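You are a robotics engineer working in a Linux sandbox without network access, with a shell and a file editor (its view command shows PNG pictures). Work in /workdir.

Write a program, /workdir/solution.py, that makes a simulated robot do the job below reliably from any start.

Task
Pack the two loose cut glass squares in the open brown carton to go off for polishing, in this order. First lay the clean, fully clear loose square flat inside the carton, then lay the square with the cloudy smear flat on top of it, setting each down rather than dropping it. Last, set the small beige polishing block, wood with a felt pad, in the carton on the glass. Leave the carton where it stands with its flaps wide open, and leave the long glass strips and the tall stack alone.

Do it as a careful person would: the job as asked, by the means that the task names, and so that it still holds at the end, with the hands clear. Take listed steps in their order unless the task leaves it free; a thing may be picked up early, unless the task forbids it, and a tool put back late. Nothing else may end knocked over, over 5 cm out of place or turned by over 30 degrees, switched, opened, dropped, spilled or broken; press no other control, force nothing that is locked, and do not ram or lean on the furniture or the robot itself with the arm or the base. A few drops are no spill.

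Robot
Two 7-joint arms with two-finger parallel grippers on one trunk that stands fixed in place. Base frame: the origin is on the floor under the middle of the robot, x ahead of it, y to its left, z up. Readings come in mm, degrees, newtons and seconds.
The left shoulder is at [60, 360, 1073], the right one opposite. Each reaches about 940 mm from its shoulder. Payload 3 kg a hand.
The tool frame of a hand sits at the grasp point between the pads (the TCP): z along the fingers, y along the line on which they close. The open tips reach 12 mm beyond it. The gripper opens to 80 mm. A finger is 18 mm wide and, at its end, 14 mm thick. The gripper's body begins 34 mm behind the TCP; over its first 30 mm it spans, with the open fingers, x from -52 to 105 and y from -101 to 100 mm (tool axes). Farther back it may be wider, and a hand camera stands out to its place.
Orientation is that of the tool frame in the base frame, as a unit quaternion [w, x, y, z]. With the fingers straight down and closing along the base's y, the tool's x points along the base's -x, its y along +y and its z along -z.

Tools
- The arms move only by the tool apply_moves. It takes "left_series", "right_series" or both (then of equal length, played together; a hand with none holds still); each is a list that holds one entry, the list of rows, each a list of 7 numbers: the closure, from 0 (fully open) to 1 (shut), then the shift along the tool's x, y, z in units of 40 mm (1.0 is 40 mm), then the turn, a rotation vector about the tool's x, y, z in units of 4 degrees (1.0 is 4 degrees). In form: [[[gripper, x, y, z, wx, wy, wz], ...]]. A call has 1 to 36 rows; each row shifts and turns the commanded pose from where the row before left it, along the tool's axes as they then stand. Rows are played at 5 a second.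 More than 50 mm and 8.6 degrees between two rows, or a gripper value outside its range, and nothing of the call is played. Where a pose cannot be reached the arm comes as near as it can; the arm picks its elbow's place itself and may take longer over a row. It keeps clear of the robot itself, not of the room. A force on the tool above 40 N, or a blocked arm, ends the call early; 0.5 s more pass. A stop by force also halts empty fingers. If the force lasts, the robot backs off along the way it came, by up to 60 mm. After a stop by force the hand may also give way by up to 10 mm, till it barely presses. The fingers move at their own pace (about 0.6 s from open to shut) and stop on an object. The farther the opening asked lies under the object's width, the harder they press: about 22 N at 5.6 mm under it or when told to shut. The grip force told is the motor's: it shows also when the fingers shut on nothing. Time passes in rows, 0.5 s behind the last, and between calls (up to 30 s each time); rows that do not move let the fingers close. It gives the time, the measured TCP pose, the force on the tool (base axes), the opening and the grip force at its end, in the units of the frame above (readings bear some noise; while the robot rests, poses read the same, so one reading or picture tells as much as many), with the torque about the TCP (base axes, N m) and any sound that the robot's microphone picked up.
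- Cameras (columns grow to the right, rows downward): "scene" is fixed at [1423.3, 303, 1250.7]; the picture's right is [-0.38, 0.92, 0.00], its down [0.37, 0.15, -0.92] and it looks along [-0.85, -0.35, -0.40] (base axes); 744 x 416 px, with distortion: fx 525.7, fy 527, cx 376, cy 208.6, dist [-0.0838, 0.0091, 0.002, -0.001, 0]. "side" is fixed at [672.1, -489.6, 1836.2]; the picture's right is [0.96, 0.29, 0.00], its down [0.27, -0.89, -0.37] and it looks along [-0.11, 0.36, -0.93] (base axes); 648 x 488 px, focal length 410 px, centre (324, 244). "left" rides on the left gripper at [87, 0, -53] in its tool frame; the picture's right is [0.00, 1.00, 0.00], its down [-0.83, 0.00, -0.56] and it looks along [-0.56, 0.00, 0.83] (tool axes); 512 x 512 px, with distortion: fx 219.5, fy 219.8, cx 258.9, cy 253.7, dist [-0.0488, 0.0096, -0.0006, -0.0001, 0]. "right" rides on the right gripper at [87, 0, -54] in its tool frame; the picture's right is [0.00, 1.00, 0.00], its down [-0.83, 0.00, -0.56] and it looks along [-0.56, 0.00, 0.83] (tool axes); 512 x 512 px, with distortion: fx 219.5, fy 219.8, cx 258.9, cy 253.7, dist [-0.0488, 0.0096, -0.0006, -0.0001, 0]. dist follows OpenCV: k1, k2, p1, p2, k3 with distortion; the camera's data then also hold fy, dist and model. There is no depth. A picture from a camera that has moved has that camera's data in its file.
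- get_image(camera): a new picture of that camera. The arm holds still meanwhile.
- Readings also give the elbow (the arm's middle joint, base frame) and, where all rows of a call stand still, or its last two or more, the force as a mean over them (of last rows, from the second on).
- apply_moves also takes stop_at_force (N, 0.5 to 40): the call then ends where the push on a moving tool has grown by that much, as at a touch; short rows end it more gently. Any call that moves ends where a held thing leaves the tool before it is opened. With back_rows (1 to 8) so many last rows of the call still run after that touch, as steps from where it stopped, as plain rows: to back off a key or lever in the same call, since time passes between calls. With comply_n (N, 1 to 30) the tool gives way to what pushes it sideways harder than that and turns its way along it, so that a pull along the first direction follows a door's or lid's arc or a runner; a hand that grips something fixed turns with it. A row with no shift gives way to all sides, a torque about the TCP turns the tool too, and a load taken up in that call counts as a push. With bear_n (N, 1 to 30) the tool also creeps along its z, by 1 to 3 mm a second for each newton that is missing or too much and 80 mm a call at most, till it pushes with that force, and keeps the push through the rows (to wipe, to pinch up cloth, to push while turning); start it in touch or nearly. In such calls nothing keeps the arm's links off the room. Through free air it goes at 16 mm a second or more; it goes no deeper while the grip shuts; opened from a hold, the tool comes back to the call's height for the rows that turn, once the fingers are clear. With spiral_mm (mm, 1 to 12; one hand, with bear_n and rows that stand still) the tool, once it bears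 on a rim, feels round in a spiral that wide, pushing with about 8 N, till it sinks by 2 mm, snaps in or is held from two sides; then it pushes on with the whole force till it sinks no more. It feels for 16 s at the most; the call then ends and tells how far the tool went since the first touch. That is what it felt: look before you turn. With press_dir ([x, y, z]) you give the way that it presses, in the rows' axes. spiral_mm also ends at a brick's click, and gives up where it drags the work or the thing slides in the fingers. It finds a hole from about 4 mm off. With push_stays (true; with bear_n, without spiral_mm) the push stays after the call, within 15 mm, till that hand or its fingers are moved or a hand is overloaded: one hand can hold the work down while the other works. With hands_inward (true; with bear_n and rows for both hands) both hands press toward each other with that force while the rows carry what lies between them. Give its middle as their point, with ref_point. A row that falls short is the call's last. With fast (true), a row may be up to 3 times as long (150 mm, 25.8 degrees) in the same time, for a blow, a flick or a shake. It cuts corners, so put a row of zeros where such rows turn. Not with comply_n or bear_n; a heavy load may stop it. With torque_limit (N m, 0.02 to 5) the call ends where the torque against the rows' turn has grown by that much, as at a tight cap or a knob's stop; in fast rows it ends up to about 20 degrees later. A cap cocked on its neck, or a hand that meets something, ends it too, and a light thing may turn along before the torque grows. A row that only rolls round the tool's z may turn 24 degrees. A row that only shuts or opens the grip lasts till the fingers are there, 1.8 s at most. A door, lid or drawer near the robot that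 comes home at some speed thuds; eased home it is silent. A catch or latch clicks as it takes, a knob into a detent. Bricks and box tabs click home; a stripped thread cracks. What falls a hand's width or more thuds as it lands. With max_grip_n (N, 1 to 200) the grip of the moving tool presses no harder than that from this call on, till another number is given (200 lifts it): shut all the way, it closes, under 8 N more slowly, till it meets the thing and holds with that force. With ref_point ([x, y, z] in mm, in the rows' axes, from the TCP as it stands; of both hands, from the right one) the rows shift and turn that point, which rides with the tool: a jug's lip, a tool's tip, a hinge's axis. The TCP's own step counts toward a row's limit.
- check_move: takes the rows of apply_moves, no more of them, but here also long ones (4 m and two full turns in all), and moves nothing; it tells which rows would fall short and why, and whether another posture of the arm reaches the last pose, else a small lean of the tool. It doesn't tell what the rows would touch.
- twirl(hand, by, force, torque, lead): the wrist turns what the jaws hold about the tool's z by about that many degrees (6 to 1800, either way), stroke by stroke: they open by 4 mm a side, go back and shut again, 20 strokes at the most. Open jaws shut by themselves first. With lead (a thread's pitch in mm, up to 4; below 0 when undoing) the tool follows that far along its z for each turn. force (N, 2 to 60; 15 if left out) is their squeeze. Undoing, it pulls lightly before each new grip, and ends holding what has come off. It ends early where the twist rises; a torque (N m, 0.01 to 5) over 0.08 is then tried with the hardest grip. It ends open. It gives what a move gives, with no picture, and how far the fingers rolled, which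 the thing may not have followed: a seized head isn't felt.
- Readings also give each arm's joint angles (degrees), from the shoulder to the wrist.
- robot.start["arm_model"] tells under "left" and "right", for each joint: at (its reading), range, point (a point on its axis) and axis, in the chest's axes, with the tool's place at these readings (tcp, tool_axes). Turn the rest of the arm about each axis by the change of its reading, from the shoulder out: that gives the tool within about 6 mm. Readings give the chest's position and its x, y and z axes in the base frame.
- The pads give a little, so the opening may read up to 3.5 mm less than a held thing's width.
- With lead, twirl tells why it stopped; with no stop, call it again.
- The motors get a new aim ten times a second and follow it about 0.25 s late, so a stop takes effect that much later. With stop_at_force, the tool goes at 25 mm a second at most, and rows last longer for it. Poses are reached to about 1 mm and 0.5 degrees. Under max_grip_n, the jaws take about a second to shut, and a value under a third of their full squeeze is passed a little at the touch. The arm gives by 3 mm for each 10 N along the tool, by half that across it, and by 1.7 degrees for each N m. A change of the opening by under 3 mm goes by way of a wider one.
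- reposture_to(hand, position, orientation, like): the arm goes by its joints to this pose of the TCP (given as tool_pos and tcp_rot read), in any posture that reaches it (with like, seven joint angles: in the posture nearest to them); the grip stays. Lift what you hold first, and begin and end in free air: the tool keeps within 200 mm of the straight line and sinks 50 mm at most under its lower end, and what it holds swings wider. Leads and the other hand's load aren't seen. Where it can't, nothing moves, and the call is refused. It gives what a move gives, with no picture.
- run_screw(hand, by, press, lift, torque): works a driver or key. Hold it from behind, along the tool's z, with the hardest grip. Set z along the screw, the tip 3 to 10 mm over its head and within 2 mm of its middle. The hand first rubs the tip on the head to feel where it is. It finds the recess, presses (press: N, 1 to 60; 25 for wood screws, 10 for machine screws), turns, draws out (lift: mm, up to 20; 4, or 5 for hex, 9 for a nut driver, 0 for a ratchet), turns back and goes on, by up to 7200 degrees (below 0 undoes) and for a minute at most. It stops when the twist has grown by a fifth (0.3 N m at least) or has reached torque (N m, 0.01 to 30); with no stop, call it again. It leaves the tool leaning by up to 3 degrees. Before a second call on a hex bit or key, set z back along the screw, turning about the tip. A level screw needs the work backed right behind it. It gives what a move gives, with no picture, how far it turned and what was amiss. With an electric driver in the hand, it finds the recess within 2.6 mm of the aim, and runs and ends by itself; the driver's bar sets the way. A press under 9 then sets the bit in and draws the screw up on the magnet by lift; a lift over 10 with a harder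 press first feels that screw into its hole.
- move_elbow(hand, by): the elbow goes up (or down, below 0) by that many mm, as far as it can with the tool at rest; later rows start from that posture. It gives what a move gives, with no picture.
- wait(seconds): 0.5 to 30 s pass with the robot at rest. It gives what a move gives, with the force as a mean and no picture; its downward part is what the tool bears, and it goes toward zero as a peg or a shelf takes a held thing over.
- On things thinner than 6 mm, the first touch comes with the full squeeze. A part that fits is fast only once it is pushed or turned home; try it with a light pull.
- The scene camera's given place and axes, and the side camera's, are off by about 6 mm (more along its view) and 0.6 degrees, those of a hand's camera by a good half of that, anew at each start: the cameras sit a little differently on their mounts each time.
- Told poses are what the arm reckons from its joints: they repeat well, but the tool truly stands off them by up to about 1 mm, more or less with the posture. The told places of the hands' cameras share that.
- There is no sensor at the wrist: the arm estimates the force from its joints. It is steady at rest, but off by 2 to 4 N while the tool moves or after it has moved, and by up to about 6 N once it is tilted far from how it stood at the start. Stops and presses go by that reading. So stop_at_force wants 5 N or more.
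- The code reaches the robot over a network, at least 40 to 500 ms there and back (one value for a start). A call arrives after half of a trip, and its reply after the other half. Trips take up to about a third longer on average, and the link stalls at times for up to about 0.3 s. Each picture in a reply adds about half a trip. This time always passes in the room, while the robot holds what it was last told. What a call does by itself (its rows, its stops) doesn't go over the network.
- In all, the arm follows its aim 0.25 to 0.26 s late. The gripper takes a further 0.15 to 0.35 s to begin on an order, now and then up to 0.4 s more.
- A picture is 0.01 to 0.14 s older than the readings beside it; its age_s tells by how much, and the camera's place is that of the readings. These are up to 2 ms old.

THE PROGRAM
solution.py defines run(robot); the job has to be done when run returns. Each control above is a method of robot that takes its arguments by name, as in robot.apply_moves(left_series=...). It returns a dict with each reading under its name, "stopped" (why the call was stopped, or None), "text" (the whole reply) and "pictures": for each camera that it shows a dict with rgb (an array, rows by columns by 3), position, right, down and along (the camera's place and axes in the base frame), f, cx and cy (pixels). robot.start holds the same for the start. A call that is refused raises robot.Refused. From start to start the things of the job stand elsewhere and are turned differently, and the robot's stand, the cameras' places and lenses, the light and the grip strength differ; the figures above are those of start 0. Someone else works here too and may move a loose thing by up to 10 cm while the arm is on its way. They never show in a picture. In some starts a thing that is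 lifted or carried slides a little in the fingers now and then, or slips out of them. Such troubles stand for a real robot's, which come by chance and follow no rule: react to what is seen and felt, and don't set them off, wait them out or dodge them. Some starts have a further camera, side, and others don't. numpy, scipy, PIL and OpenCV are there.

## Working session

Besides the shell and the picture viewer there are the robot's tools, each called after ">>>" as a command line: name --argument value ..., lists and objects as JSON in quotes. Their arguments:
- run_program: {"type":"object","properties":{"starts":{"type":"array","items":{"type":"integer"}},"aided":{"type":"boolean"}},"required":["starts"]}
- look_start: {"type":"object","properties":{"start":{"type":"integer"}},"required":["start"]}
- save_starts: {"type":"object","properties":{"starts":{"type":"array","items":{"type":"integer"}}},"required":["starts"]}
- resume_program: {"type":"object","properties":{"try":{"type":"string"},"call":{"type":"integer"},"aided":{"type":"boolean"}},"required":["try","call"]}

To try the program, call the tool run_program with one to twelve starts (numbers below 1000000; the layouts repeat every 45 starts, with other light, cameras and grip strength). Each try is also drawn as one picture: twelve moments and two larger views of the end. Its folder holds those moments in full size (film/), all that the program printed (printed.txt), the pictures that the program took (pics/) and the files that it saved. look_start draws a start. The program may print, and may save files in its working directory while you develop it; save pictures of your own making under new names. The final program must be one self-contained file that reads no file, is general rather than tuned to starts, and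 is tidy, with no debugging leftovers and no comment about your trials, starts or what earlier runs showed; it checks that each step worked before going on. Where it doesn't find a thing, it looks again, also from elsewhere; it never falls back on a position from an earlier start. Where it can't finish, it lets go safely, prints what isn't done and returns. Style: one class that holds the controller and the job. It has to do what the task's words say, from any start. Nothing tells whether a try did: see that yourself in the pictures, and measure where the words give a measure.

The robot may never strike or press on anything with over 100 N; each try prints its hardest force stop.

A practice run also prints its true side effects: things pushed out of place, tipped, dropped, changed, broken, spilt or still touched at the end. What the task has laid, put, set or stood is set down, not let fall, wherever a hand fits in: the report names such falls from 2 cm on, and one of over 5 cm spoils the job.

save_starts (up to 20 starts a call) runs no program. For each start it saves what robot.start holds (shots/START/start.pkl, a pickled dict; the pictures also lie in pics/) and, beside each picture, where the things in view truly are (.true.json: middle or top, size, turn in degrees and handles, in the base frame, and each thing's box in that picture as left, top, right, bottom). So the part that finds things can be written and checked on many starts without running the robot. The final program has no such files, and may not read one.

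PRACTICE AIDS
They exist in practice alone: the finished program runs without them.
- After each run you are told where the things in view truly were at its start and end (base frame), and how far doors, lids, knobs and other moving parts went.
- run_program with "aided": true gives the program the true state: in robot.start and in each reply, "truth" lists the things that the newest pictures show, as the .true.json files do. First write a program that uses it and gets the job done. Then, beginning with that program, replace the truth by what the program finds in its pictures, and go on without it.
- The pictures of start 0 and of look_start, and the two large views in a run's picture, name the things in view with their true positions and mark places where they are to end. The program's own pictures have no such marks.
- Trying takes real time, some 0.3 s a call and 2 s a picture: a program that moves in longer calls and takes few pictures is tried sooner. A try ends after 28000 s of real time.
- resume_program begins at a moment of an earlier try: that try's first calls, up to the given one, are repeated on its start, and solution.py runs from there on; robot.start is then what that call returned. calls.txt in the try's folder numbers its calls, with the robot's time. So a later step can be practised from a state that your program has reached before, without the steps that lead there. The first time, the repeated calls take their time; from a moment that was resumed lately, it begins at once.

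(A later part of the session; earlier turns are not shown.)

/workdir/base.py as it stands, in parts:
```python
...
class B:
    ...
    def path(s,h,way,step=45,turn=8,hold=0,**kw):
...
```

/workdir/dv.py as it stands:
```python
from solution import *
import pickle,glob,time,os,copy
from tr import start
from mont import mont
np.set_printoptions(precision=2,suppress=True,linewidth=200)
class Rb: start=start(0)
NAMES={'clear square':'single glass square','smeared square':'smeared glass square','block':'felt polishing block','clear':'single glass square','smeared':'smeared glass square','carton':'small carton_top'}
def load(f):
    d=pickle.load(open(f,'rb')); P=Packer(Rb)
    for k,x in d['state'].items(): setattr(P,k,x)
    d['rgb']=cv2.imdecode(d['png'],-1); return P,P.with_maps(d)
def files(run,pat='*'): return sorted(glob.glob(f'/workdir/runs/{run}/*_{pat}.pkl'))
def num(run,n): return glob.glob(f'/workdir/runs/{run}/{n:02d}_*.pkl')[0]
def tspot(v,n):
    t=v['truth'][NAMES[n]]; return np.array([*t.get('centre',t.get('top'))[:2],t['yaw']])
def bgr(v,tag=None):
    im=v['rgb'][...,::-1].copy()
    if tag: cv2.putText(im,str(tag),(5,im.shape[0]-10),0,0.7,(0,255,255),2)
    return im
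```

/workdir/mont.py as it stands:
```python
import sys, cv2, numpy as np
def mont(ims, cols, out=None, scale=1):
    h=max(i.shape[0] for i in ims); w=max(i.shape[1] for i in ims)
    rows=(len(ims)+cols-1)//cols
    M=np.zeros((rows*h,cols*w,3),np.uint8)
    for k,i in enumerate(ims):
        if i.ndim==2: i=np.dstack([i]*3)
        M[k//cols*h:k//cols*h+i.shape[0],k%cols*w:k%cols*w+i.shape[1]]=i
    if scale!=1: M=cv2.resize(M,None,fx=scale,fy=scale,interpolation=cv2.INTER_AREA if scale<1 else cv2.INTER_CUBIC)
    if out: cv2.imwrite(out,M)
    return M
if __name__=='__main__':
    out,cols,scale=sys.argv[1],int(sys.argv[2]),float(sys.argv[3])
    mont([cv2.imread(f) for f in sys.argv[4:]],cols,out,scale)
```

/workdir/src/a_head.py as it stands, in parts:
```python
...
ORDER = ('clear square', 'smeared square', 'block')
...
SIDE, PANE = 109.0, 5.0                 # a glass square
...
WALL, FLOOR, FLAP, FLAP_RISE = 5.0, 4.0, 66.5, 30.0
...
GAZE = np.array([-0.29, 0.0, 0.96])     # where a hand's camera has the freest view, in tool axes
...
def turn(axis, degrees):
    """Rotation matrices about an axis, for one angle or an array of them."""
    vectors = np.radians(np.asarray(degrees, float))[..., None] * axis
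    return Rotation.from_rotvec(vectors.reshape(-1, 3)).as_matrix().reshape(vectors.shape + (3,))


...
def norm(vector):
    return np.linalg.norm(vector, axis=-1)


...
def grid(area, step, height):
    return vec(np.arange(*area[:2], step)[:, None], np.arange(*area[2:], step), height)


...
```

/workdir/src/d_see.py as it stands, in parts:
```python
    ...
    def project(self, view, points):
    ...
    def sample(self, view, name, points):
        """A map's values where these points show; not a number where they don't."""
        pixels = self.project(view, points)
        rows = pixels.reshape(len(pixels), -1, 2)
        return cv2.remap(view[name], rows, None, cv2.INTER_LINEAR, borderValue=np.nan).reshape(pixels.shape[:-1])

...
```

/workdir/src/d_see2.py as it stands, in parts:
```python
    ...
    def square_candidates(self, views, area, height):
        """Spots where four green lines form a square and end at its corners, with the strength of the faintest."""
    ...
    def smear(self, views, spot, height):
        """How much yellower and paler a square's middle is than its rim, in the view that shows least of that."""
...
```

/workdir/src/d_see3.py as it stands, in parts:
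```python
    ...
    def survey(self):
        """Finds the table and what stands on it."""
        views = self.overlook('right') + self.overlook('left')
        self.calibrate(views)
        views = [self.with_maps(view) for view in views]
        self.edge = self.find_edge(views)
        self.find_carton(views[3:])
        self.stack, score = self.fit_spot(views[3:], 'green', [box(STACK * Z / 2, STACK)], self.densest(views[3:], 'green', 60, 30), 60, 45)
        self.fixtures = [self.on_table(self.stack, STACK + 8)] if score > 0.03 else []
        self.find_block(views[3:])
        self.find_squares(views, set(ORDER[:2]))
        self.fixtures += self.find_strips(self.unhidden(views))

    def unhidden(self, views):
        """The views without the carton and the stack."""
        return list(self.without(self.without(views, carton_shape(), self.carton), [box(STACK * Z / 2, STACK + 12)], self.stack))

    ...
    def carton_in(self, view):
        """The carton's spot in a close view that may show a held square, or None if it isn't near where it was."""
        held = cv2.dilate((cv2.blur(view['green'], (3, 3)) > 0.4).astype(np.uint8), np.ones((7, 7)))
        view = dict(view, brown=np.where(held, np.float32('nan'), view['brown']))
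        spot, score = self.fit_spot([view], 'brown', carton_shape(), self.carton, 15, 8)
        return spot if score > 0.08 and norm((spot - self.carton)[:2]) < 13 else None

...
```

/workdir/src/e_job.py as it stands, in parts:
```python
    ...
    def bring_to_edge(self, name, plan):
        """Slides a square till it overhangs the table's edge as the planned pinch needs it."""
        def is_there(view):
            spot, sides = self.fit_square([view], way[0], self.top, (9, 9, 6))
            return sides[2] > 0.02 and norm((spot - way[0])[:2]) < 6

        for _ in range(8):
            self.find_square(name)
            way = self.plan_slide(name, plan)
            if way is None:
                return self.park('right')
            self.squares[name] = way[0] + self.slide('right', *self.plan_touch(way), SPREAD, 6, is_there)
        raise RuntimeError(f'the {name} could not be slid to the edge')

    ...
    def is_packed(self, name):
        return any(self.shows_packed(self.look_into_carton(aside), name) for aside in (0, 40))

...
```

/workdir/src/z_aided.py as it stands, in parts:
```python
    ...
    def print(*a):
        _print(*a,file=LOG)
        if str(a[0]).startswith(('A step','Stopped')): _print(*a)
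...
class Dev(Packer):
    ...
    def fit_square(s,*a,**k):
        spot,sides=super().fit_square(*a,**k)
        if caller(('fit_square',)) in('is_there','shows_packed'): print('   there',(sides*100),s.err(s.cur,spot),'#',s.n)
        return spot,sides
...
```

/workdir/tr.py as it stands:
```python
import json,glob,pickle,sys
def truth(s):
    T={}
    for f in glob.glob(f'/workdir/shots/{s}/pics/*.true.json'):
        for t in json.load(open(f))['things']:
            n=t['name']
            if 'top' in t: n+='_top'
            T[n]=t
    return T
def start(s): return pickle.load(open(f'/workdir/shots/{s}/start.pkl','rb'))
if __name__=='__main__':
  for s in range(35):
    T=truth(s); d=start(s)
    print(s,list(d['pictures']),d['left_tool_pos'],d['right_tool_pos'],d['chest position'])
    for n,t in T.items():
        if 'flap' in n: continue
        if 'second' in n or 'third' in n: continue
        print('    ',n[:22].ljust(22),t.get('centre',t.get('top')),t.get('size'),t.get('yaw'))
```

```bash
cd /workdir && cat >> dv.py <<'E'
def files(run,pat='*'): return sorted(glob.glob(f'/workdir/runs/{run}/*_{pat}.pkl'),key=lambda f:int(os.path.basename(f).split('_')[0]))
def stage(v):
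    c=tspot(v,'carton'); k=0
    for n in ORDER:
        t=v['truth'][NAMES[n]]
        if norm(np.array(t['centre'][:2])-c[:2])<60 and t['centre'][2]<850: k+=1
    return k
E
cat > q1.py <<'E'
from dv import *
import sys
ims=[]
for r in sys.argv[1:]:
    seen={}
    for f in files(r,'look_into_carton'):
        P,v=load(f); k=stage(v)
        if k in seen: continue
        c=tspot(v,'carton')
        px=P.project(v,np.array([[c[0],c[1],810.]]))[0]
        seen[k]=cv2.getRectSubPix(bgr(v),(200,200),tuple(map(float,px)))
        cv2.putText(seen[k],f'{r[9:]} {k}',(3,15),0,0.5,(0,255,255),1)
    ims+=[seen.get(k,np.zeros((200,200,3),np.uint8)) for k in range(4)]
mont(ims,8,'v/a.png',1.2)
E
python3 q1.py 026_start{48,50,51,52,53,54,55,56,57,58}
```

```text
(no output)
```

View /workdir/v/a.png

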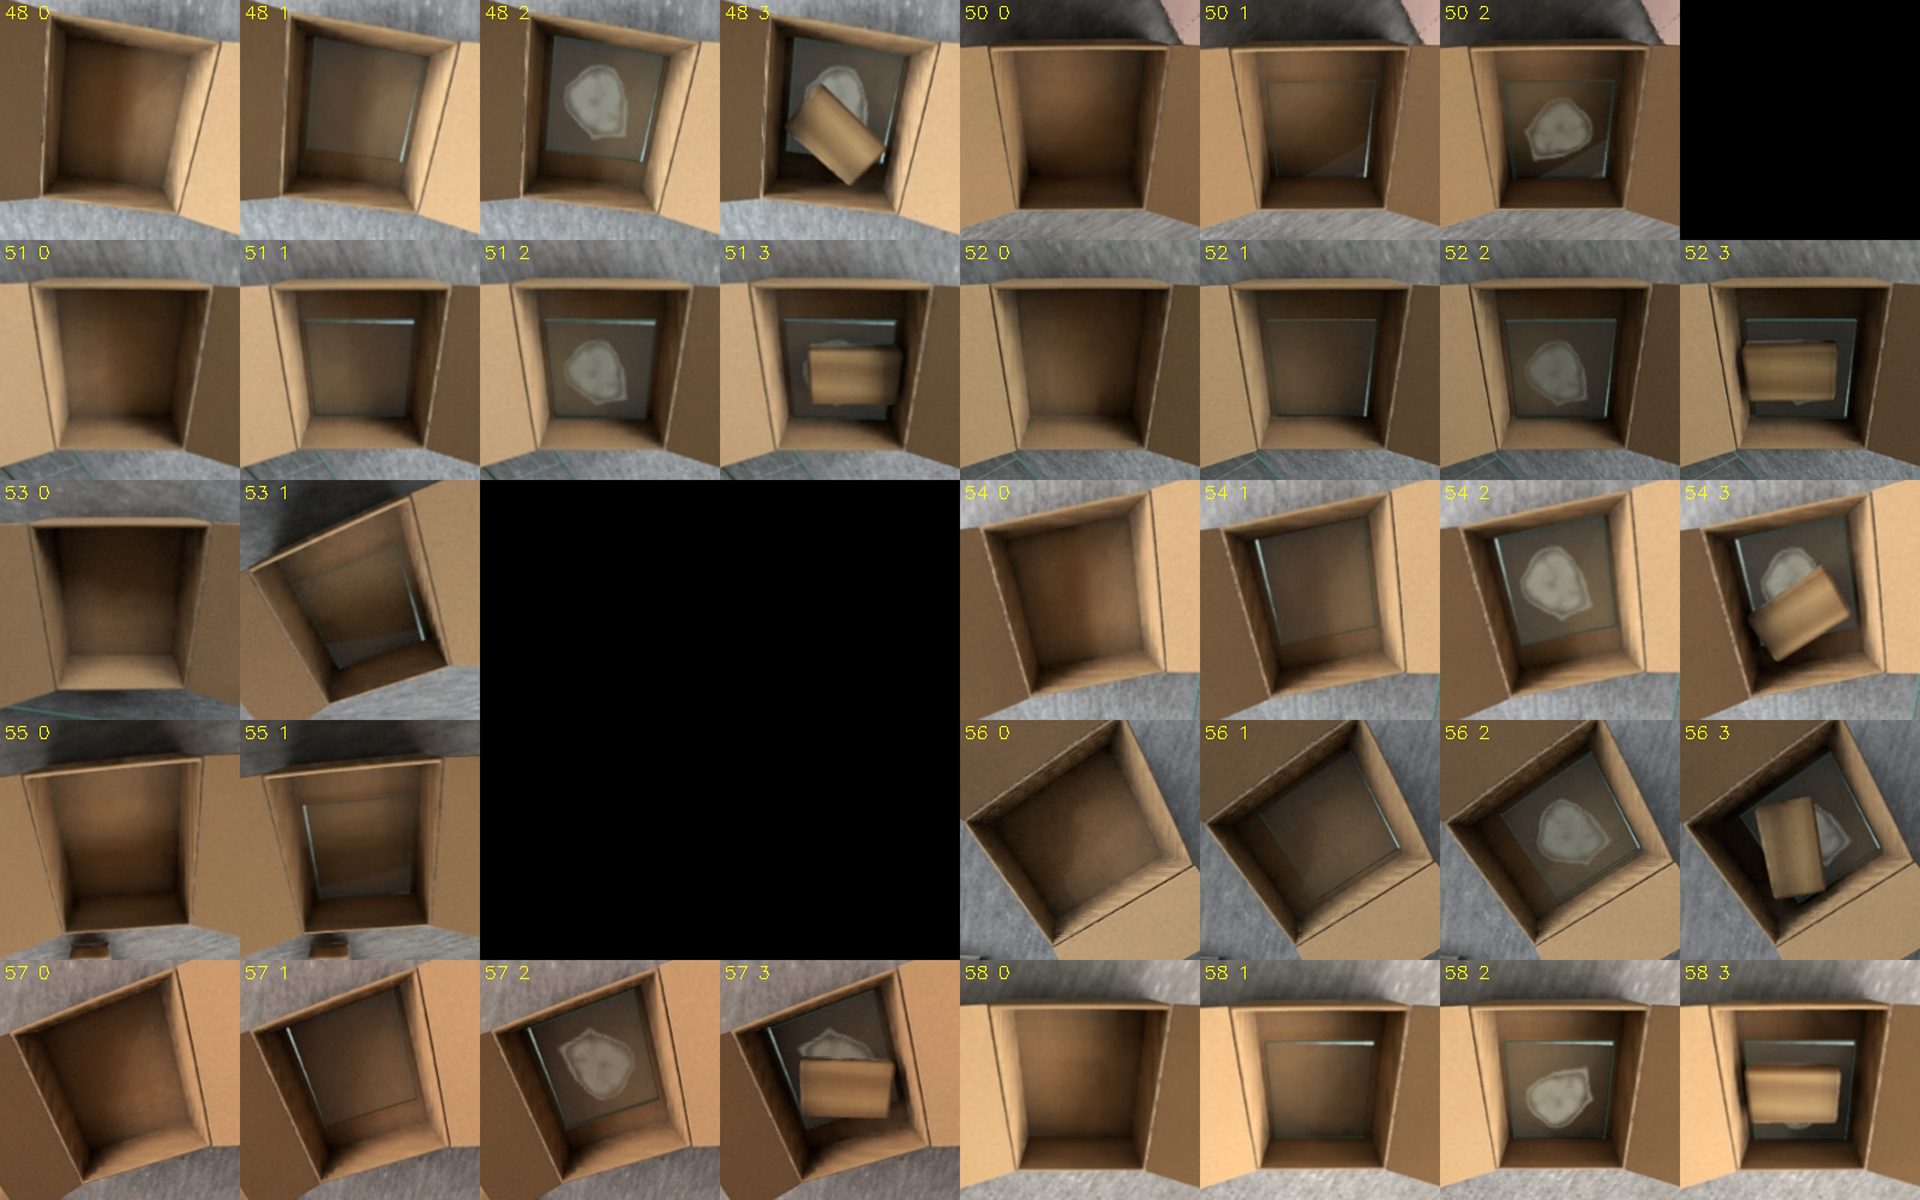

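```bash
cd /workdir && cat > q2.py <<'E'
from dv import *
import sys
rows=[]
for r in sorted(glob.glob('runs/02[16]_*')+glob.glob('runs/01[79]_*')):
    r=r[5:]; cnt={}
    for f in files(r,'look_into_carton'):
        try: P,v=load(f); k=stage(v)
        except Exception as e: print(f,e); continue
        cnt[k]=cnt.get(k,0)+1
        if cnt[k]>2: continue
        P.carton=P.carton_in(v)
        if P.carton is None: print(f,'nocarton'); continue
        pts=np.r_[P.carton[:2],P.top+FLOOR+PANE]+grid((-68,68.1,-60,60.1),1,0)@turn(Z,P.carton[2]).T
        teal,yel,grey=(P.sample(v,n,pts) for n in('teal','yellow','grey'))
        rim=np.r_[P.carton[:2],P.top]+np.array([[x,s*(67+y*0.866),70+y*0.5] for x in np.linspace(-50,50,9) for y in (15,30,45) for s in(1,-1)])@turn(Z,P.carton[2]).T
        ft,fy,fg=(np.nanmedian(P.sample(v,n,rim[None])) for n in('teal','yellow','grey'))
        sat=yel-teal
        rows.append((k,r[-11:],f.split('/')[-1][:3],'flap %.2f %.2f %.1f'%(ft,fy,fg),'teal pct',np.nanpercentile(teal,[50,90,99,99.7]),'A>-.05',int((teal>-0.05).sum()),'A>0',int((teal>0).sum()),'pale',int((ndimage.binary_opening(sat<0.25,np.ones((15,15)))).sum()),'nan',int(np.isnan(teal).sum())))
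for r in sorted(rows,key=lambda r:r[0]): print(*r)
E
python3 q2.py
```

```text
0 017_start45 09_ flap -0.25 0.27 4.8 teal pct [-0.38 -0.28 -0.21 -0.19] A>-.05 0 A>0 0 pale 0 nan 0
0 017_start47 09_ flap -0.25 0.28 4.6 teal pct [-0.38 -0.29 -0.26 -0.25] A>-.05 0 A>0 0 pale 0 nan 0
0 017_start71 09_ flap -0.24 0.27 4.9 teal pct [-0.34 -0.26 -0.2  -0.19] A>-.05 0 A>0 0 pale 0 nan 0
0 019_start45 09_ flap -0.25 0.27 4.8 teal pct [-0.38 -0.3  -0.27 -0.25] A>-.05 0 A>0 0 pale 0 nan 0
0 019_start59 09_ flap -0.24 0.26 4.9 teal pct [-0.38 -0.29 -0.25 -0.24] A>-.05 0 A>0 0 pale 0 nan 0
0 019_start66 09_ flap -0.25 0.27 4.9 teal pct [-0.36 -0.3  -0.27 -0.26] A>-.05 0 A>0 0 pale 0 nan 0
0 019_start71 09_ flap -0.24 0.27 4.9 teal pct [-0.36 -0.28 -0.25 -0.24] A>-.05 0 A>0 0 pale 0 nan 0
0 019_start77 09_ flap -0.25 0.27 4.9 teal pct [-0.36 -0.28 -0.2  -0.19] A>-.05 0 A>0 0 pale 0 nan 0
0 019_start78 09_ flap -0.24 0.27 4.9 teal pct [-0.36 -0.29 -0.26 -0.25] A>-.05 0 A>0 0 pale 0 nan 0
0 021_start45 09_ flap -0.25 0.27 4.8 teal pct [-0.38 -0.3  -0.27 -0.25] A>-.05 0 A>0 0 pale 0 nan 0
0 021_start46 09_ flap -0.18 0.26 5.1 teal pct [-0.36 -0.28 -0.25 -0.23] A>-.05 0 A>0 0 pale 0 nan 0
0 021_start48 09_ flap -0.24 0.26 4.9 teal pct [-0.4  -0.29 -0.25 -0.24] A>-.05 0 A>0 0 pale 0 nan 0
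0 021_start49 09_ flap -0.22 0.27 5.1 teal pct [-0.37 -0.28 -0.21 -0.2 ] A>-.05 0 A>0 0 pale 0 nan 0
0 021_start59 09_ flap -0.24 0.26 4.9 teal pct [-0.38 -0.28 -0.25 -0.24] A>-.05 0 A>0 0 pale 0 nan 0
0 021_start66 08_ flap -0.25 0.27 4.9 teal pct [-0.36 -0.3  -0.27 -0.26] A>-.05 0 A>0 0 pale 0 nan 0
0 026_start48 09_ flap -0.25 0.27 4.9 teal pct [-0.4  -0.28 -0.26 -0.24] A>-.05 0 A>0 0 pale 0 nan 0
0 026_start50 09_ flap -0.25 0.27 4.8 teal pct [-0.38 -0.3  -0.2  -0.19] A>-.05 0 A>0 0 pale 0 nan 0
0 026_start51 09_ flap -0.25 0.26 4.8 teal pct [-0.4  -0.29 -0.25 -0.23] A>-.05 0 A>0 0 pale 0 nan 0
0 026_start52 09_ flap -0.25 0.28 4.7 teal pct [-0.38 -0.29 -0.25 -0.24] A>-.05 0 A>0 0 pale 0 nan 0
0 026_start53 09_ flap -0.26 0.27 4.6 teal pct [-0.36 -0.29 -0.25 -0.24] A>-.05 0 A>0 0 pale 0 nan 0
0 026_start54 09_ flap -0.25 0.27 4.9 teal pct [-0.39 -0.29 -0.26 -0.25] A>-.05 0 A>0 0 pale 0 nan 0
0 026_start55 09_ flap -0.25 0.27 4.8 teal pct [-0.39 -0.29 -0.21 -0.19] A>-.05 0 A>0 0 pale 0 nan 0
0 026_start56 09_ flap -0.25 0.27 4.8 teal pct [-0.34 -0.28 -0.25 -0.23] A>-.05 0 A>0 0 pale 0 nan 0
0 026_start57 09_ flap -0.26 0.28 4.7 teal pct [-0.39 -0.3  -0.27 -0.26] A>-.05 0 A>0 0 pale 0 nan 0
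0 026_start58 09_ flap -0.25 0.27 4.9 teal pct [-0.36 -0.29 -0.21 -0.2 ] A>-.05 0 A>0 0 pale 0 nan 0
1 017_start47 20_ flap -0.26 0.28 4.6 teal pct [-0.26 -0.17  0.02  0.06] A>-.05 558 A>0 279 pale 0 nan 0
1 017_start47 21_ flap -0.25 0.27 4.8 teal pct [-0.25 -0.17 -0.    0.05] A>-.05 425 A>0 158 pale 0 nan 0
1 019_start45 20_ flap -0.25 0.27 4.8 teal pct [-0.26 -0.19 -0.01  0.07] A>-.05 217 A>0 154 pale 0 nan 0
1 019_start45 21_ flap -0.25 0.28 4.7 teal pct [-0.27 -0.19 -0.02  0.07] A>-.05 218 A>0 129 pale 0 nan 0
1 019_start59 18_ flap -0.25 0.26 4.9 teal pct [-0.25 -0.17  0.    0.04] A>-.05 449 A>0 184 pale 0 nan 0
1 019_start59 19_ flap -0.25 0.27 4.6 teal pct [-0.25 -0.17 -0.01  0.03] A>-.05 341 A>0 129 pale 0 nan 0
1 019_start71 18_ flap -0.24 0.27 4.9 teal pct [-0.25 -0.16  0.07  0.11] A>-.05 525 A>0 384 pale 0 nan 0
1 019_start71 19_ flap -0.26 0.27 4.6 teal pct [-0.25 -0.17  0.07  0.11] A>-.05 500 A>0 350 pale 0 nan 0
1 019_start78 18_ flap -0.24 0.28 4.9 teal pct [-0.25 -0.21  0.01  0.06] A>-.05 318 A>0 197 pale 0 nan 0
1 019_start78 19_ flap -0.27 0.28 4.7 teal pct [-0.26 -0.21  0.08  0.11] A>-.05 488 A>0 420 pale 0 nan 0
1 021_start45 18_ flap -0.25 0.27 4.9 teal pct [-0.26 -0.19 -0.01  0.06] A>-.05 216 A>0 152 pale 0 nan 0
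1 021_start45 21_ flap -0.26 0.27 4.8 teal pct [-0.26 -0.2  -0.    0.07] A>-.05 234 A>0 160 pale 0 nan 0
1 021_start46 18_ flap -0.25 0.27 5.0 teal pct [-0.25 -0.19 -0.01  0.05] A>-.05 253 A>0 154 pale 0 nan 0
1 021_start48 18_ flap -0.25 0.27 4.8 teal pct [-0.25 -0.18 -0.03  0.02] A>-.05 235 A>0 87 pale 0 nan 0
1 021_start49 16_ flap -0.24 0.26 5.0 teal pct [-0.26 -0.21  0.07  0.12] A>-.05 460 A>0 371 pale 0 nan 0
1 021_start59 18_ flap -0.25 0.26 4.9 teal pct [-0.25 -0.18 -0.02  0.02] A>-.05 326 A>0 110 pale 0 nan 0
1 021_start66 25_ flap -0.25 0.26 5.0 teal pct [-0.25 -0.2  -0.    0.08] A>-.05 215 A>0 163 pale 0 nan 0
1 026_start48 18_ flap -0.24 0.26 4.9 teal pct [-0.25 -0.18 -0.03  0.01] A>-.05 236 A>0 81 pale 0 nan 0
1 026_start50 18_ flap -0.24 0.27 4.8 teal pct [-0.3  -0.19  0.04  0.07] A>-.05 424 A>0 283 pale 0 nan 0
1 026_start51 18_ flap -0.25 0.27 4.8 teal pct [-0.26 -0.2   0.05  0.1 ] A>-.05 498 A>0 336 pale 0 nan 0
1 026_start52 16_ flap -0.25 0.27 4.7 teal pct [-0.26 -0.17  0.04  0.09] A>-.05 493 A>0 309 pale 0 nan 0
1 026_start53 16_ flap -0.25 0.27 4.8 teal pct [-0.3  -0.17  0.05  0.09] A>-.05 450 A>0 320 pale 0 nan 0
1 026_start53 17_ flap -0.23 0.27 5.0 teal pct [-0.28 -0.22  0.08  0.11] A>-.05 684 A>0 494 pale 0 nan 0
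1 026_start54 18_ flap -0.26 0.27 4.9 teal pct [-0.26 -0.19  0.03  0.08] A>-.05 372 A>0 247 pale 0 nan 0
1 026_start55 18_ flap -0.25 0.27 4.8 teal pct [-0.29 -0.18  0.01  0.03] A>-.05 385 A>0 216 pale 0 nan 0
1 026_start55 19_ flap -0.24 0.28 5.0 teal pct [-0.28 -0.22  0.06  0.08] A>-.05 553 A>0 388 pale 0 nan 0
1 026_start56 18_ flap -0.25 0.27 4.7 teal pct [-0.25 -0.2  -0.06  0.01] A>-.05 149 A>0 65 pale 0 nan 0
1 026_start57 16_ flap -0.26 0.27 4.7 teal pct [-0.28 -0.22  0.03  0.09] A>-.05 346 A>0 223 pale 0 nan 0
1 026_start58 20_ flap -0.25 0.27 5.0 teal pct [-0.26 -0.2   0.03  0.09] A>-.05 379 A>0 208 pale 0 nan 0
2 017_start47 31_ flap -0.26 0.28 4.6 teal pct [-0.15 -0.03  0.14  0.17] A>-.05 3006 A>0 685 pale 3140 nan 0
2 017_start47 32_ flap -0.25 0.27 4.8 teal pct [-0.15 -0.04  0.09  0.12] A>-.05 2735 A>0 527 pale 3216 nan 0
2 019_start78 29_ flap -0.24 0.27 4.9 teal pct [-0.15 -0.03  0.04  0.07] A>-.05 2610 A>0 337 pale 2926 nan 0
2 019_start78 30_ flap -0.26 0.27 4.8 teal pct [-0.16 -0.04  0.08  0.11] A>-.05 2579 A>0 537 pale 2723 nan 0
2 021_start45 35_ flap -0.25 0.27 4.9 teal pct [-0.14 -0.03  0.05  0.08] A>-.05 2977 A>0 431 pale 3357 nan 0
2 021_start46 25_ flap -0.18 0.26 5.1 teal pct [-0.14 -0.03  0.04  0.07] A>-.05 2776 A>0 376 pale 3666 nan 0
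2 021_start48 27_ flap -0.25 0.27 4.9 teal pct [-0.14 -0.03  0.01  0.04] A>-.05 2745 A>0 223 pale 3823 nan 0
2 021_start49 25_ flap -0.23 0.27 5.1 teal pct [-0.17 -0.03  0.13  0.19] A>-.05 2618 A>0 607 pale 3137 nan 0
2 021_start59 27_ flap -0.25 0.26 4.8 teal pct [-0.15 -0.03  0.    0.03] A>-.05 2911 A>0 181 pale 3699 nan 0
2 021_start59 37_ flap -0.24 0.26 5.0 teal pct [-0.15 -0.03  0.01  0.03] A>-.05 2941 A>0 221 pale 3893 nan 0
2 021_start66 34_ flap -0.25 0.26 5.0 teal pct [-0.13 -0.03  0.05  0.09] A>-.05 3127 A>0 370 pale 4103 nan 0
2 026_start48 27_ flap -0.25 0.26 4.9 teal pct [-0.14 -0.03  0.    0.04] A>-.05 2852 A>0 179 pale 3443 nan 0
2 026_start50 27_ flap -0.25 0.27 4.8 teal pct [-0.2  -0.03  0.13  0.17] A>-.05 3046 A>0 651 pale 3495 nan 0
2 026_start50 30_ flap -0.25 0.27 4.8 teal pct [-0.2  -0.03  0.14  0.18] A>-.05 3042 A>0 659 pale 3530 nan 0
2 026_start51 27_ flap -0.24 0.26 4.8 teal pct [-0.15 -0.03  0.1   0.13] A>-.05 2867 A>0 500 pale 3569 nan 0
2 026_start52 25_ flap -0.26 0.27 4.6 teal pct [-0.15 -0.03  0.11  0.15] A>-.05 3271 A>0 715 pale 3180 nan 0
2 026_start54 27_ flap -0.25 0.27 4.9 teal pct [-0.15 -0.03  0.03  0.07] A>-.05 2654 A>0 253 pale 3653 nan 0
2 026_start56 27_ flap -0.24 0.27 4.8 teal pct [-0.15 -0.03  0.04  0.07] A>-.05 2626 A>0 346 pale 3003 nan 0
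2 026_start57 25_ flap -0.26 0.27 4.7 teal pct [-0.17 -0.03  0.06  0.11] A>-.05 2752 A>0 391 pale 3102 nan 0
2 026_start57 28_ flap -0.25 0.27 4.7 teal pct [-0.17 -0.03  0.07  0.11] A>-.05 2735 A>0 427 pale 3039 nan 0
2 026_start58 29_ flap -0.24 0.27 5.0 teal pct [-0.17 -0.03  0.08  0.11] A>-.05 3262 A>0 521 pale 3527 nan 0
3 017_start47 38_ flap -0.26 0.27 4.7 teal pct [-0.26 -0.05  0.18  0.21] A>-.05 1751 A>0 995 pale 1956 nan 0
3 017_start47 39_ flap -0.26 0.27 4.9 teal pct [-0.24 -0.05  0.14  0.17] A>-.05 1806 A>0 749 pale 2682 nan 0
3 019_start78 38_ flap -0.24 0.28 4.9 teal pct [-0.23 -0.06  0.06  0.11] A>-.05 1408 A>0 325 pale 1887 nan 0
3 019_start78 39_ flap -0.26 0.27 4.7 teal pct [-0.25 -0.05  0.18  0.21] A>-.05 1480 A>0 757 pale 1044 nan 0
3 021_start45 40_ flap -0.24 0.28 4.7 teal pct [-0.24 -0.03  0.1   0.15] A>-.05 2641 A>0 847 pale 3444 nan 0
3 021_start49 28_ flap -0.25 0.26 5.0 teal pct [-0.24 -0.06  0.17  0.2 ] A>-.05 1104 A>0 677 pale 1560 nan 0
3 021_start59 45_ flap -0.24 0.26 4.9 teal pct [-0.23 -0.04  0.07  0.11] A>-.05 2040 A>0 746 pale 1834 nan 0
3 021_start66 37_ flap -0.25 0.27 4.9 teal pct [-0.23 -0.03  0.11  0.14] A>-.05 2810 A>0 843 pale 5447 nan 0
3 026_start48 32_ flap -0.25 0.27 4.9 teal pct [-0.23 -0.03  0.07  0.11] A>-.05 2538 A>0 667 pale 3120 nan 0
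3 026_start51 30_ flap -0.25 0.27 4.8 teal pct [-0.25 -0.06  0.12  0.16] A>-.05 1389 A>0 642 pale 1312 nan 0
3 026_start52 30_ flap -0.24 0.28 4.6 teal pct [-0.26 -0.03  0.17  0.2 ] A>-.05 2546 A>0 1169 pale 3193 nan 0
3 026_start54 30_ flap -0.25 0.27 4.9 teal pct [-0.24 -0.03  0.06  0.08] A>-.05 2576 A>0 543 pale 3453 nan 0
3 026_start56 30_ flap -0.25 0.27 4.7 teal pct [-0.24 -0.04  0.11  0.16] A>-.05 1924 A>0 782 pale 1447 nan 0
3 026_start57 34_ flap -0.25 0.27 4.7 teal pct [-0.24 -0.04  0.11  0.14] A>-.05 1897 A>0 656 pale 1130 nan 0
3 026_start58 32_ flap -0.24 0.27 5.0 teal pct [-0.22 -0.05  0.15  0.2 ] A>-.05 1602 A>0 1078 pale 1661 nan 0
```

```bash
cd /workdir && cat > q2.py <<'E'
from dv import *
import sys
rows=[]
for r in sorted(glob.glob('runs/02[16]_*')+glob.glob('runs/01[79]_*')):
    r=r[5:]; cnt={}
    for f in files(r,'look_into_carton'):
        try: P,v=load(f); k=stage(v)
        except Exception as e: print(f,e); continue
        cnt[k]=cnt.get(k,0)+1
        if cnt[k]>2: continue
        P.carton=P.carton_in(v)
        if P.carton is None: print(f,'nocarton'); continue
        pts=np.r_[P.carton[:2],P.top+FLOOR+PANE]+grid((-68,68.1,-60,60.1),1,0)@turn(Z,P.carton[2]).T
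        teal,yel,grey=(P.sample(v,n,pts) for n in('teal','yellow','grey'))
        sat=yel-teal
        spot,sides=P.fit_square([v],P.carton,P.top+FLOOR+PANE*(k>1),(18,10,9),on_card=True)
        m=np.abs((pts-np.r_[spot[:2],0])@turn(Z,spot[2]))[...,:2].max(-1)<48
        m2=np.zeros_like(m); m2[18:-18,12:-12]=True
        out=[]
        for mm in (m,m2):
            ref=np.percentile(grey[mm],90)
            out+=[int((mm&(sat>0.4)&(grey>ref-d)).sum()) for d in (0.2,0.3,0.4)]
        rows.append((k,r[-11:],f.split('/')[-1][:3],int((teal>-0.1).sum()),int((ndimage.binary_opening(sat<0.25,np.ones((15,15)))).sum()),out,sides))
for r in sorted(rows,key=lambda r:r[0]):
    if r[0]>0: print(*r)
E
python3 q2.py
```

```text
1 017_start47 20_ 900 0 [4606, 6064, 7578, 4035, 5376, 7027] [0.01 0.05 0.15 0.15]
1 017_start47 21_ 800 0 [4659, 6061, 7560, 4040, 5368, 7007] [0.02 0.08 0.15 0.15]
1 019_start45 20_ 322 0 [3254, 4601, 7069, 3977, 5322, 7718] [0.07 0.07 0.12 0.15]
1 019_start45 21_ 320 0 [3560, 4946, 7535, 4146, 5540, 8113] [0.07 0.08 0.12 0.14]
1 019_start59 18_ 682 0 [3866, 4927, 6809, 3585, 4820, 6792] [0.09 0.1  0.11 0.14]
1 019_start59 19_ 715 0 [3980, 5020, 6882, 3724, 4844, 6846] [0.1  0.11 0.11 0.14]
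1 019_start71 18_ 775 0 [3238, 4413, 5829, 3865, 5207, 6461] [0.02 0.08 0.13 0.13]
1 019_start71 19_ 686 0 [3312, 4263, 5937, 3722, 4995, 6324] [0.05 0.08 0.12 0.12]
1 019_start78 18_ 421 0 [5074, 6165, 7250, 4496, 5494, 6608] [-0.03  0.06  0.07  0.09]
1 019_start78 19_ 588 0 [4935, 6048, 7309, 4375, 5363, 6684] [-0.04  0.07  0.08  0.08]
1 021_start45 18_ 304 0 [3116, 4427, 7015, 3957, 5253, 7770] [0.06 0.08 0.12 0.14]
1 021_start45 21_ 323 0 [3139, 4558, 6982, 3889, 5310, 7733] [0.07 0.07 0.13 0.14]
1 021_start46 18_ 362 0 [4661, 5577, 6555, 4291, 5402, 6462] [0.05 0.11 0.11 0.15]
1 021_start48 18_ 566 0 [3570, 4583, 6399, 3551, 4638, 6565] [0.09 0.09 0.11 0.13]
1 021_start49 16_ 716 0 [4583, 5386, 6399, 4285, 5138, 6174] [0.04 0.1  0.11 0.13]
1 021_start59 18_ 611 0 [4021, 5122, 6777, 3834, 5117, 6949] [0.09 0.09 0.11 0.13]
1 021_start66 25_ 293 0 [3544, 4720, 6424, 4183, 5580, 7003] [0.07 0.08 0.08 0.09]
1 026_start48 18_ 580 0 [3593, 4588, 6414, 3551, 4637, 6628] [0.08 0.1  0.11 0.12]
1 026_start50 18_ 569 0 [2443, 3206, 4204, 3188, 4029, 4993] [-0.05  0.08  0.09  0.09]
1 026_start51 18_ 675 0 [4694, 6591, 8377, 3903, 5656, 7810] [0.05 0.06 0.11 0.12]
1 026_start52 16_ 725 0 [4512, 5883, 7352, 4048, 5416, 6987] [0.04 0.04 0.13 0.14]
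1 026_start53 16_ 708 0 [2699, 3481, 4339, 3616, 4621, 5463] [0.02 0.03 0.03 0.04]
1 026_start53 17_ 882 0 [3690, 4628, 5618, 3902, 4892, 5895] [-0.    0.01  0.06  0.11]
1 026_start54 18_ 533 0 [3016, 4104, 7334, 3572, 4745, 7796] [0.08 0.08 0.14 0.14]
1 026_start55 18_ 630 0 [2689, 3413, 4058, 3461, 4343, 5127] [-0.03  0.    0.1   0.14]
1 026_start55 19_ 761 0 [2966, 3881, 4725, 3811, 4776, 5697] [-0.02 -0.    0.09  0.14]
1 026_start56 18_ 284 0 [5192, 5990, 6970, 4611, 5386, 6375] [0.04 0.12 0.13 0.13]
1 026_start57 16_ 454 0 [3250, 4230, 5721, 3956, 5060, 6479] [0.07 0.09 0.13 0.14]
1 026_start58 20_ 578 0 [3428, 4615, 5520, 3571, 4853, 5927] [0.07 0.07 0.09 0.13]
2 017_start47 31_ 5322 3140 [0, 0, 126, 0, 0, 151] [0.05 0.06 0.15 0.15]
2 017_start47 32_ 5150 3216 [0, 0, 297, 0, 0, 321] [0.05 0.06 0.13 0.15]
2 019_start78 29_ 4870 2926 [0, 0, 59, 0, 0, 47] [-0.02  0.08  0.1   0.13]
2 019_start78 30_ 4885 2723 [0, 0, 307, 0, 0, 196] [-0.05  0.1   0.11  0.12]
2 021_start45 35_ 5240 3357 [0, 0, 513, 0, 0, 684] [0.09 0.12 0.14 0.15]
2 021_start46 25_ 4966 3666 [0, 0, 102, 0, 0, 104] [0.1  0.14 0.14 0.15]
2 021_start48 27_ 5211 3823 [0, 0, 267, 0, 0, 277] [0.13 0.14 0.14 0.15]
2 021_start49 25_ 4472 3137 [0, 0, 650, 0, 0, 729] [0.08 0.13 0.14 0.15]
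2 021_start59 27_ 5288 3699 [0, 0, 350, 0, 0, 395] [0.12 0.13 0.14 0.15]
2 021_start59 37_ 5334 3893 [0, 0, 405, 0, 0, 418] [0.12 0.13 0.15 0.15]
2 021_start66 34_ 5344 4103 [0, 0, 366, 0, 0, 486] [-0.01  0.08  0.13  0.15]
2 026_start48 27_ 5428 3443 [0, 0, 345, 0, 0, 359] [0.13 0.14 0.15 0.15]
2 026_start50 27_ 5069 3495 [0, 0, 717, 0, 16, 1204] [0.08 0.12 0.12 0.13]
2 026_start50 30_ 5026 3530 [0, 0, 732, 0, 6, 1226] [0.09 0.12 0.12 0.12]
2 026_start51 27_ 4753 3569 [0, 0, 65, 0, 0, 68] [0.08 0.1  0.15 0.15]
2 026_start52 25_ 5412 3180 [0, 0, 239, 0, 0, 260] [0.09 0.13 0.14 0.15]
2 026_start54 27_ 5164 3653 [0, 0, 353, 0, 0, 374] [0.13 0.13 0.15 0.15]
2 026_start56 27_ 4910 3003 [0, 0, 343, 0, 0, 277] [0.07 0.14 0.15 0.15]
2 026_start57 25_ 4425 3102 [0, 0, 746, 0, 0, 1077] [0.11 0.13 0.15 0.15]
2 026_start57 28_ 4406 3039 [0, 0, 755, 0, 0, 1103] [0.11 0.13 0.15 0.15]
2 026_start58 29_ 5248 3527 [0, 0, 613, 0, 0, 835] [0.09 0.14 0.14 0.15]
3 017_start47 38_ 3573 1956 [3650, 4429, 4846, 3689, 4459, 4886] [-0.05  0.05  0.13  0.15]
3 017_start47 39_ 3976 2682 [3623, 4159, 4378, 3683, 4211, 4442] [-0.05  0.06  0.15  0.15]
3 019_start78 38_ 2816 1887 [3548, 4061, 4579, 3711, 4262, 4803] [0.02 0.03 0.04 0.11]
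3 019_start78 39_ 2787 1044 [3703, 4122, 4649, 3850, 4295, 4850] [-0.04  0.05  0.14  0.14]
3 021_start45 40_ 5361 3444 [3866, 4600, 4837, 4187, 5031, 5388] [0.06 0.1  0.14 0.15]
3 021_start49 28_ 3689 1560 [4247, 5055, 5311, 4270, 5061, 5313] [0.06 0.11 0.14 0.15]
3 021_start59 45_ 3653 1834 [3161, 3599, 3943, 3868, 4459, 4837] [0.04 0.13 0.13 0.15]
3 021_start66 37_ 6237 5447 [3014, 3923, 4189, 3435, 4627, 5023] [-0.02  0.08  0.08  0.15]
3 026_start48 32_ 4502 3120 [2314, 2957, 3314, 3269, 4061, 4446] [0.03 0.14 0.14 0.14]
3 026_start51 30_ 2877 1312 [3471, 4114, 4513, 3484, 4079, 4455] [0.05 0.09 0.12 0.13]
3 026_start52 30_ 4935 3193 [4076, 4900, 5151, 4162, 4967, 5216] [0.05 0.08 0.1  0.14]
3 026_start54 30_ 4649 3453 [2923, 3534, 3761, 3363, 4133, 4473] [0.05 0.12 0.14 0.15]
3 026_start56 30_ 3517 1447 [3277, 3973, 4201, 3717, 4673, 4998] [0.07 0.07 0.13 0.14]
3 026_start57 34_ 3202 1130 [3649, 4326, 4622, 4122, 5012, 5399] [0.09 0.13 0.15 0.15]
3 026_start58 32_ 3307 1661 [4499, 4944, 5059, 4537, 4991, 5110] [0.07 0.14 0.14 0.15]
```

```bash
cd /workdir && cat > q3.py <<'E'
from dv import *
import sys
T=[];F=[]
for r in sorted(glob.glob('runs/026_*')+glob.glob('runs/021_*')):
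    r=r[5:]
    fs=files(r,'find_squares')[:14]+files(r,'find_square')[:8]
    for f in fs:
        P,v=load(f)
        hand=v['hand']; pos,ax=v['pose']; eye=pos+ax@P.mount[hand][0]; d=ax@GAZE; near=eye+d*(P.top-eye[2])/d[2]
        v2=P.unhidden([v])[0]
        area = np.repeat(near[:2], 2) + [-190, 190, -190, 190]
        for score,spot in P.square_candidates([v2],area,P.top)[:2]:
            if score<0.008: continue
            spot,sides=P.fit_square([v2],spot,P.top)
            tints=P.smear([v2],spot,P.top)
            e=[norm(spot[:2]-tspot(v,n)[:2]) for n in ORDER[:2]]
            row=(round(float(score),4),r[-11:],f.split('/')[-1][:3],spot.round(),sides.round(3),tints.round(3).tolist(),int(np.argmin(e)),round(min(e)),round(norm(spot[:2]-near[:2])))
            (T if min(e)<10 else F).append(row)
print('TRUE',len(T))
for r in sorted(T,key=lambda r:r[0])[:25]: print(*r)
print('FALSE',len(F))
for r in sorted(F,key=lambda r:-r[0])[:25]: print(*r)
pickle.dump((T,F),open('/tmp/tf.pkl','wb'))
for k in (0,1):
    a=np.array([r[5][0] for r in T if r[6]==k and len(r[5])]); print(k,len(a),np.percentile(a,[0,5,50,95,100],axis=0).round(3).tolist())
E
time python3 q3.py
```

```text
TRUE 145
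0.0096 026_start58 10_ [ 594. -467.   76.] [0.02 0.08 0.08 0.09] [] 1 1 196
0.0098 026_start55 51_ [ 624. -438.   21.] [0.   0.01 0.07 0.12] [] 1 0 144
0.0099 021_start48 08_ [ 731. -242.   33.] [0.01 0.02 0.03 0.09] [] 0 2 210
0.0102 026_start58 08_ [ 595. -465.   80.] [-0.01  0.03  0.04  0.04] [] 1 2 195
0.0108 026_start55 40_ [ 624. -438.   21.] [0.   0.02 0.08 0.1 ] [] 1 0 141
0.0109 026_start48 08_ [ 731. -242.   32.] [0.01 0.02 0.03 0.09] [] 0 1 209
0.0112 026_start55 29_ [ 624. -437.   21.] [0.   0.02 0.08 0.1 ] [] 1 1 141
0.0127 026_start58 07_ [ 570. -271.   41.] [0.   0.01 0.09 0.11] [] 0 1 195
0.0157 026_start56 14_ [ 631. -363.   10.] [0.02 0.06 0.07 0.08] [] 1 2 197
0.0174 026_start54 08_ [ 579. -450.    3.] [0.06 0.09 0.09 0.11] [[0.296, 0.036, -0.028]] 1 1 194
0.0174 026_start57 12_ [ 678. -430.    5.] [0.01 0.06 0.09 0.09] [] 1 1 185
0.0175 026_start57 07_ [ 635. -282.   73.] [0.01 0.02 0.08 0.11] [] 0 0 152
0.0176 026_start54 10_ [ 579. -450.    4.] [0.06 0.08 0.09 0.11] [[0.279, 0.041, -0.026]] 1 1 195
0.0186 026_start55 28_ [ 624. -438.   21.] [0.01 0.08 0.09 0.11] [[0.133, 0.046, -0.033]] 1 0 1
0.0195 026_start51 14_ [ 556. -360.   -1.] [0.04 0.07 0.08 0.1 ] [] 1 2 186
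0.0199 026_start55 50_ [ 623. -438.   21.] [0.   0.08 0.09 0.12] [[0.14, 0.047, -0.027]] 1 1 3
0.0199 026_start56 12_ [ 630. -362.   10.] [0.03 0.08 0.09 0.09] [[0.272, 0.037, -0.032]] 1 2 167
0.0205 026_start55 38_ [ 624. -438.   21.] [0.   0.08 0.1  0.11] [[0.109, 0.051, -0.028]] 1 0 1
0.0209 021_start46 14_ [ 675. -330.   82.] [0.02 0.05 0.08 0.09] [] 1 1 178
0.0224 021_start45 08_ [ 564. -499.   20.] [0.01 0.06 0.08 0.1 ] [[0.295, 0.04, -0.017]] 1 0 1
0.0229 026_start54 08_ [ 509. -266.   24.] [0.   0.09 0.12 0.13] [[0.066, -0.002, 0.004]] 0 1 3
0.023 026_start55 07_ [ 623. -438.   21.] [-0.    0.09  0.1   0.12] [[0.124, 0.05, -0.028]] 1 1 2
0.0231 026_start48 10_ [ 731. -243.   32.] [0.   0.06 0.08 0.09] [[0.06, -0.011, -0.009]] 0 1 1
0.0231 026_start54 12_ [ 532. -203.   86.] [0.   0.1  0.11 0.13] [[0.023, -0.002, -0.001]] 0 0 1
0.0232 026_start55 10_ [ 557. -218.   69.] [0.   0.1  0.1  0.11] [[0.032, -0.005, 0.001]] 0 0 0
FALSE 67
0.0175 021_start66 26_ [ 807. -448.   -0.] [0.   0.04 0.05 0.09] [[0.023, 0.002, -0.001]] 1 131 132
0.0164 026_start53 49_ [ 750. -433.   -1.] [0.   0.01 0.06 0.09] [[0.016, 0.001, 0.0]] 1 180 177
0.0162 021_start66 07_ [ 807. -448.    0.] [0.   0.04 0.06 0.08] [[0.033, -0.001, -0.002]] 1 131 135
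0.0161 026_start53 39_ [ 749. -433.   -1.] [0.   0.01 0.07 0.09] [[0.015, 0.002, -0.002]] 1 179 178
0.0157 026_start53 29_ [ 757. -557.    2.] [0.   0.03 0.08 0.11] [[0.022, -0.004, 0.001]] 1 205 110
0.0156 026_start53 42_ [ 756. -554.   90.] [0.01 0.08 0.09 0.12] [[0.012, -0.002, 0.002]] 1 203 109
0.0155 021_start59 19_ [ 808. -288.    2.] [0.   0.03 0.05 0.09] [] 1 179 180
0.0149 021_start59 08_ [ 807. -288.   88.] [-0.    0.03  0.03  0.07] [] 0 169 181
0.0145 026_start55 53_ [ 758. -388.    2.] [0.   0.04 0.05 0.1 ] [[0.022, -0.0, 0.0]] 1 143 112
0.0143 026_start53 29_ [ 775. -702.    0.] [0.01 0.04 0.06 0.12] [[0.049, -0.007, -0.0]] 1 310 36
0.0143 026_start53 52_ [ 756. -554.   88.] [0.   0.03 0.07 0.09] [[0.008, -0.002, 0.001]] 1 203 111
0.0143 026_start54 19_ [ 757. -337.    4.] [0.   0.02 0.03 0.05] [] 1 212 209
0.0141 026_start53 26_ [ 755. -334.    6.] [0.   0.01 0.02 0.02] [] 1 224 222
0.0139 026_start53 27_ [ 758. -339.    2.] [0.   0.03 0.04 0.08] [[0.034, -0.0, 0.0]] 1 224 3
0.0136 026_start53 40_ [ 756. -556.   88.] [0.   0.03 0.03 0.05] [[-0.008, -0.003, 0.006]] 1 204 1
0.0135 021_start59 10_ [ 808. -288.    0.] [0.   0.09 0.1  0.1 ] [[-0.002, 0.002, 0.004]] 0 170 169
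0.0134 021_start49 10_ [ 802. -339.   84.] [-0.    0.01  0.01  0.01] [] 0 225 225
0.0133 021_start59 07_ [ 808. -288.    0.] [0.   0.09 0.1  0.1 ] [[0.01, -0.003, 0.002]] 0 169 170
0.0132 026_start55 39_ [ 758. -606.    2.] [0.   0.03 0.05 0.06] [[-0.005, -0.008, 0.004]] 1 215 5
0.0131 026_start53 07_ [ 758. -449.   86.] [0.   0.01 0.02 0.04] [[0.013, 0.003, -0.0]] 1 185 186
0.0129 026_start53 28_ [ 758. -558.   88.] [0.   0.02 0.04 0.04] [[-0.001, -0.003, 0.007]] 1 207 1
0.0129 026_start54 07_ [ 756. -337.    4.] [-0.    0.02  0.03  0.05] [] 1 211 211
0.0128 021_start66 10_ [ 687. -441.   34.] [0.   0.   0.06 0.08] [] 1 13 121
0.0128 026_start55 50_ [ 756. -388.    1.] [0.   0.01 0.05 0.1 ] [[0.027, -0.0, -0.001]] 1 141 143
0.0127 026_start53 41_ [ 750. -434.    0.] [0.   0.04 0.06 0.07] [[-0.005, -0.003, 0.003]] 1 180 111
0 60 [[-0.086, -0.013, -0.012], [-0.078, -0.011, -0.008], [0.018, -0.001, 0.001], [0.066, 0.004, 0.008], [0.072, 0.004, 0.009]]
1 72 [[0.109, 0.028, -0.033], [0.147, 0.032, -0.028], [0.23, 0.04, -0.019], [0.294, 0.047, -0.009], [0.308, 0.051, -0.007]]
real	0m45.390s
user	0m47.377s
sys	0m0.974s
```

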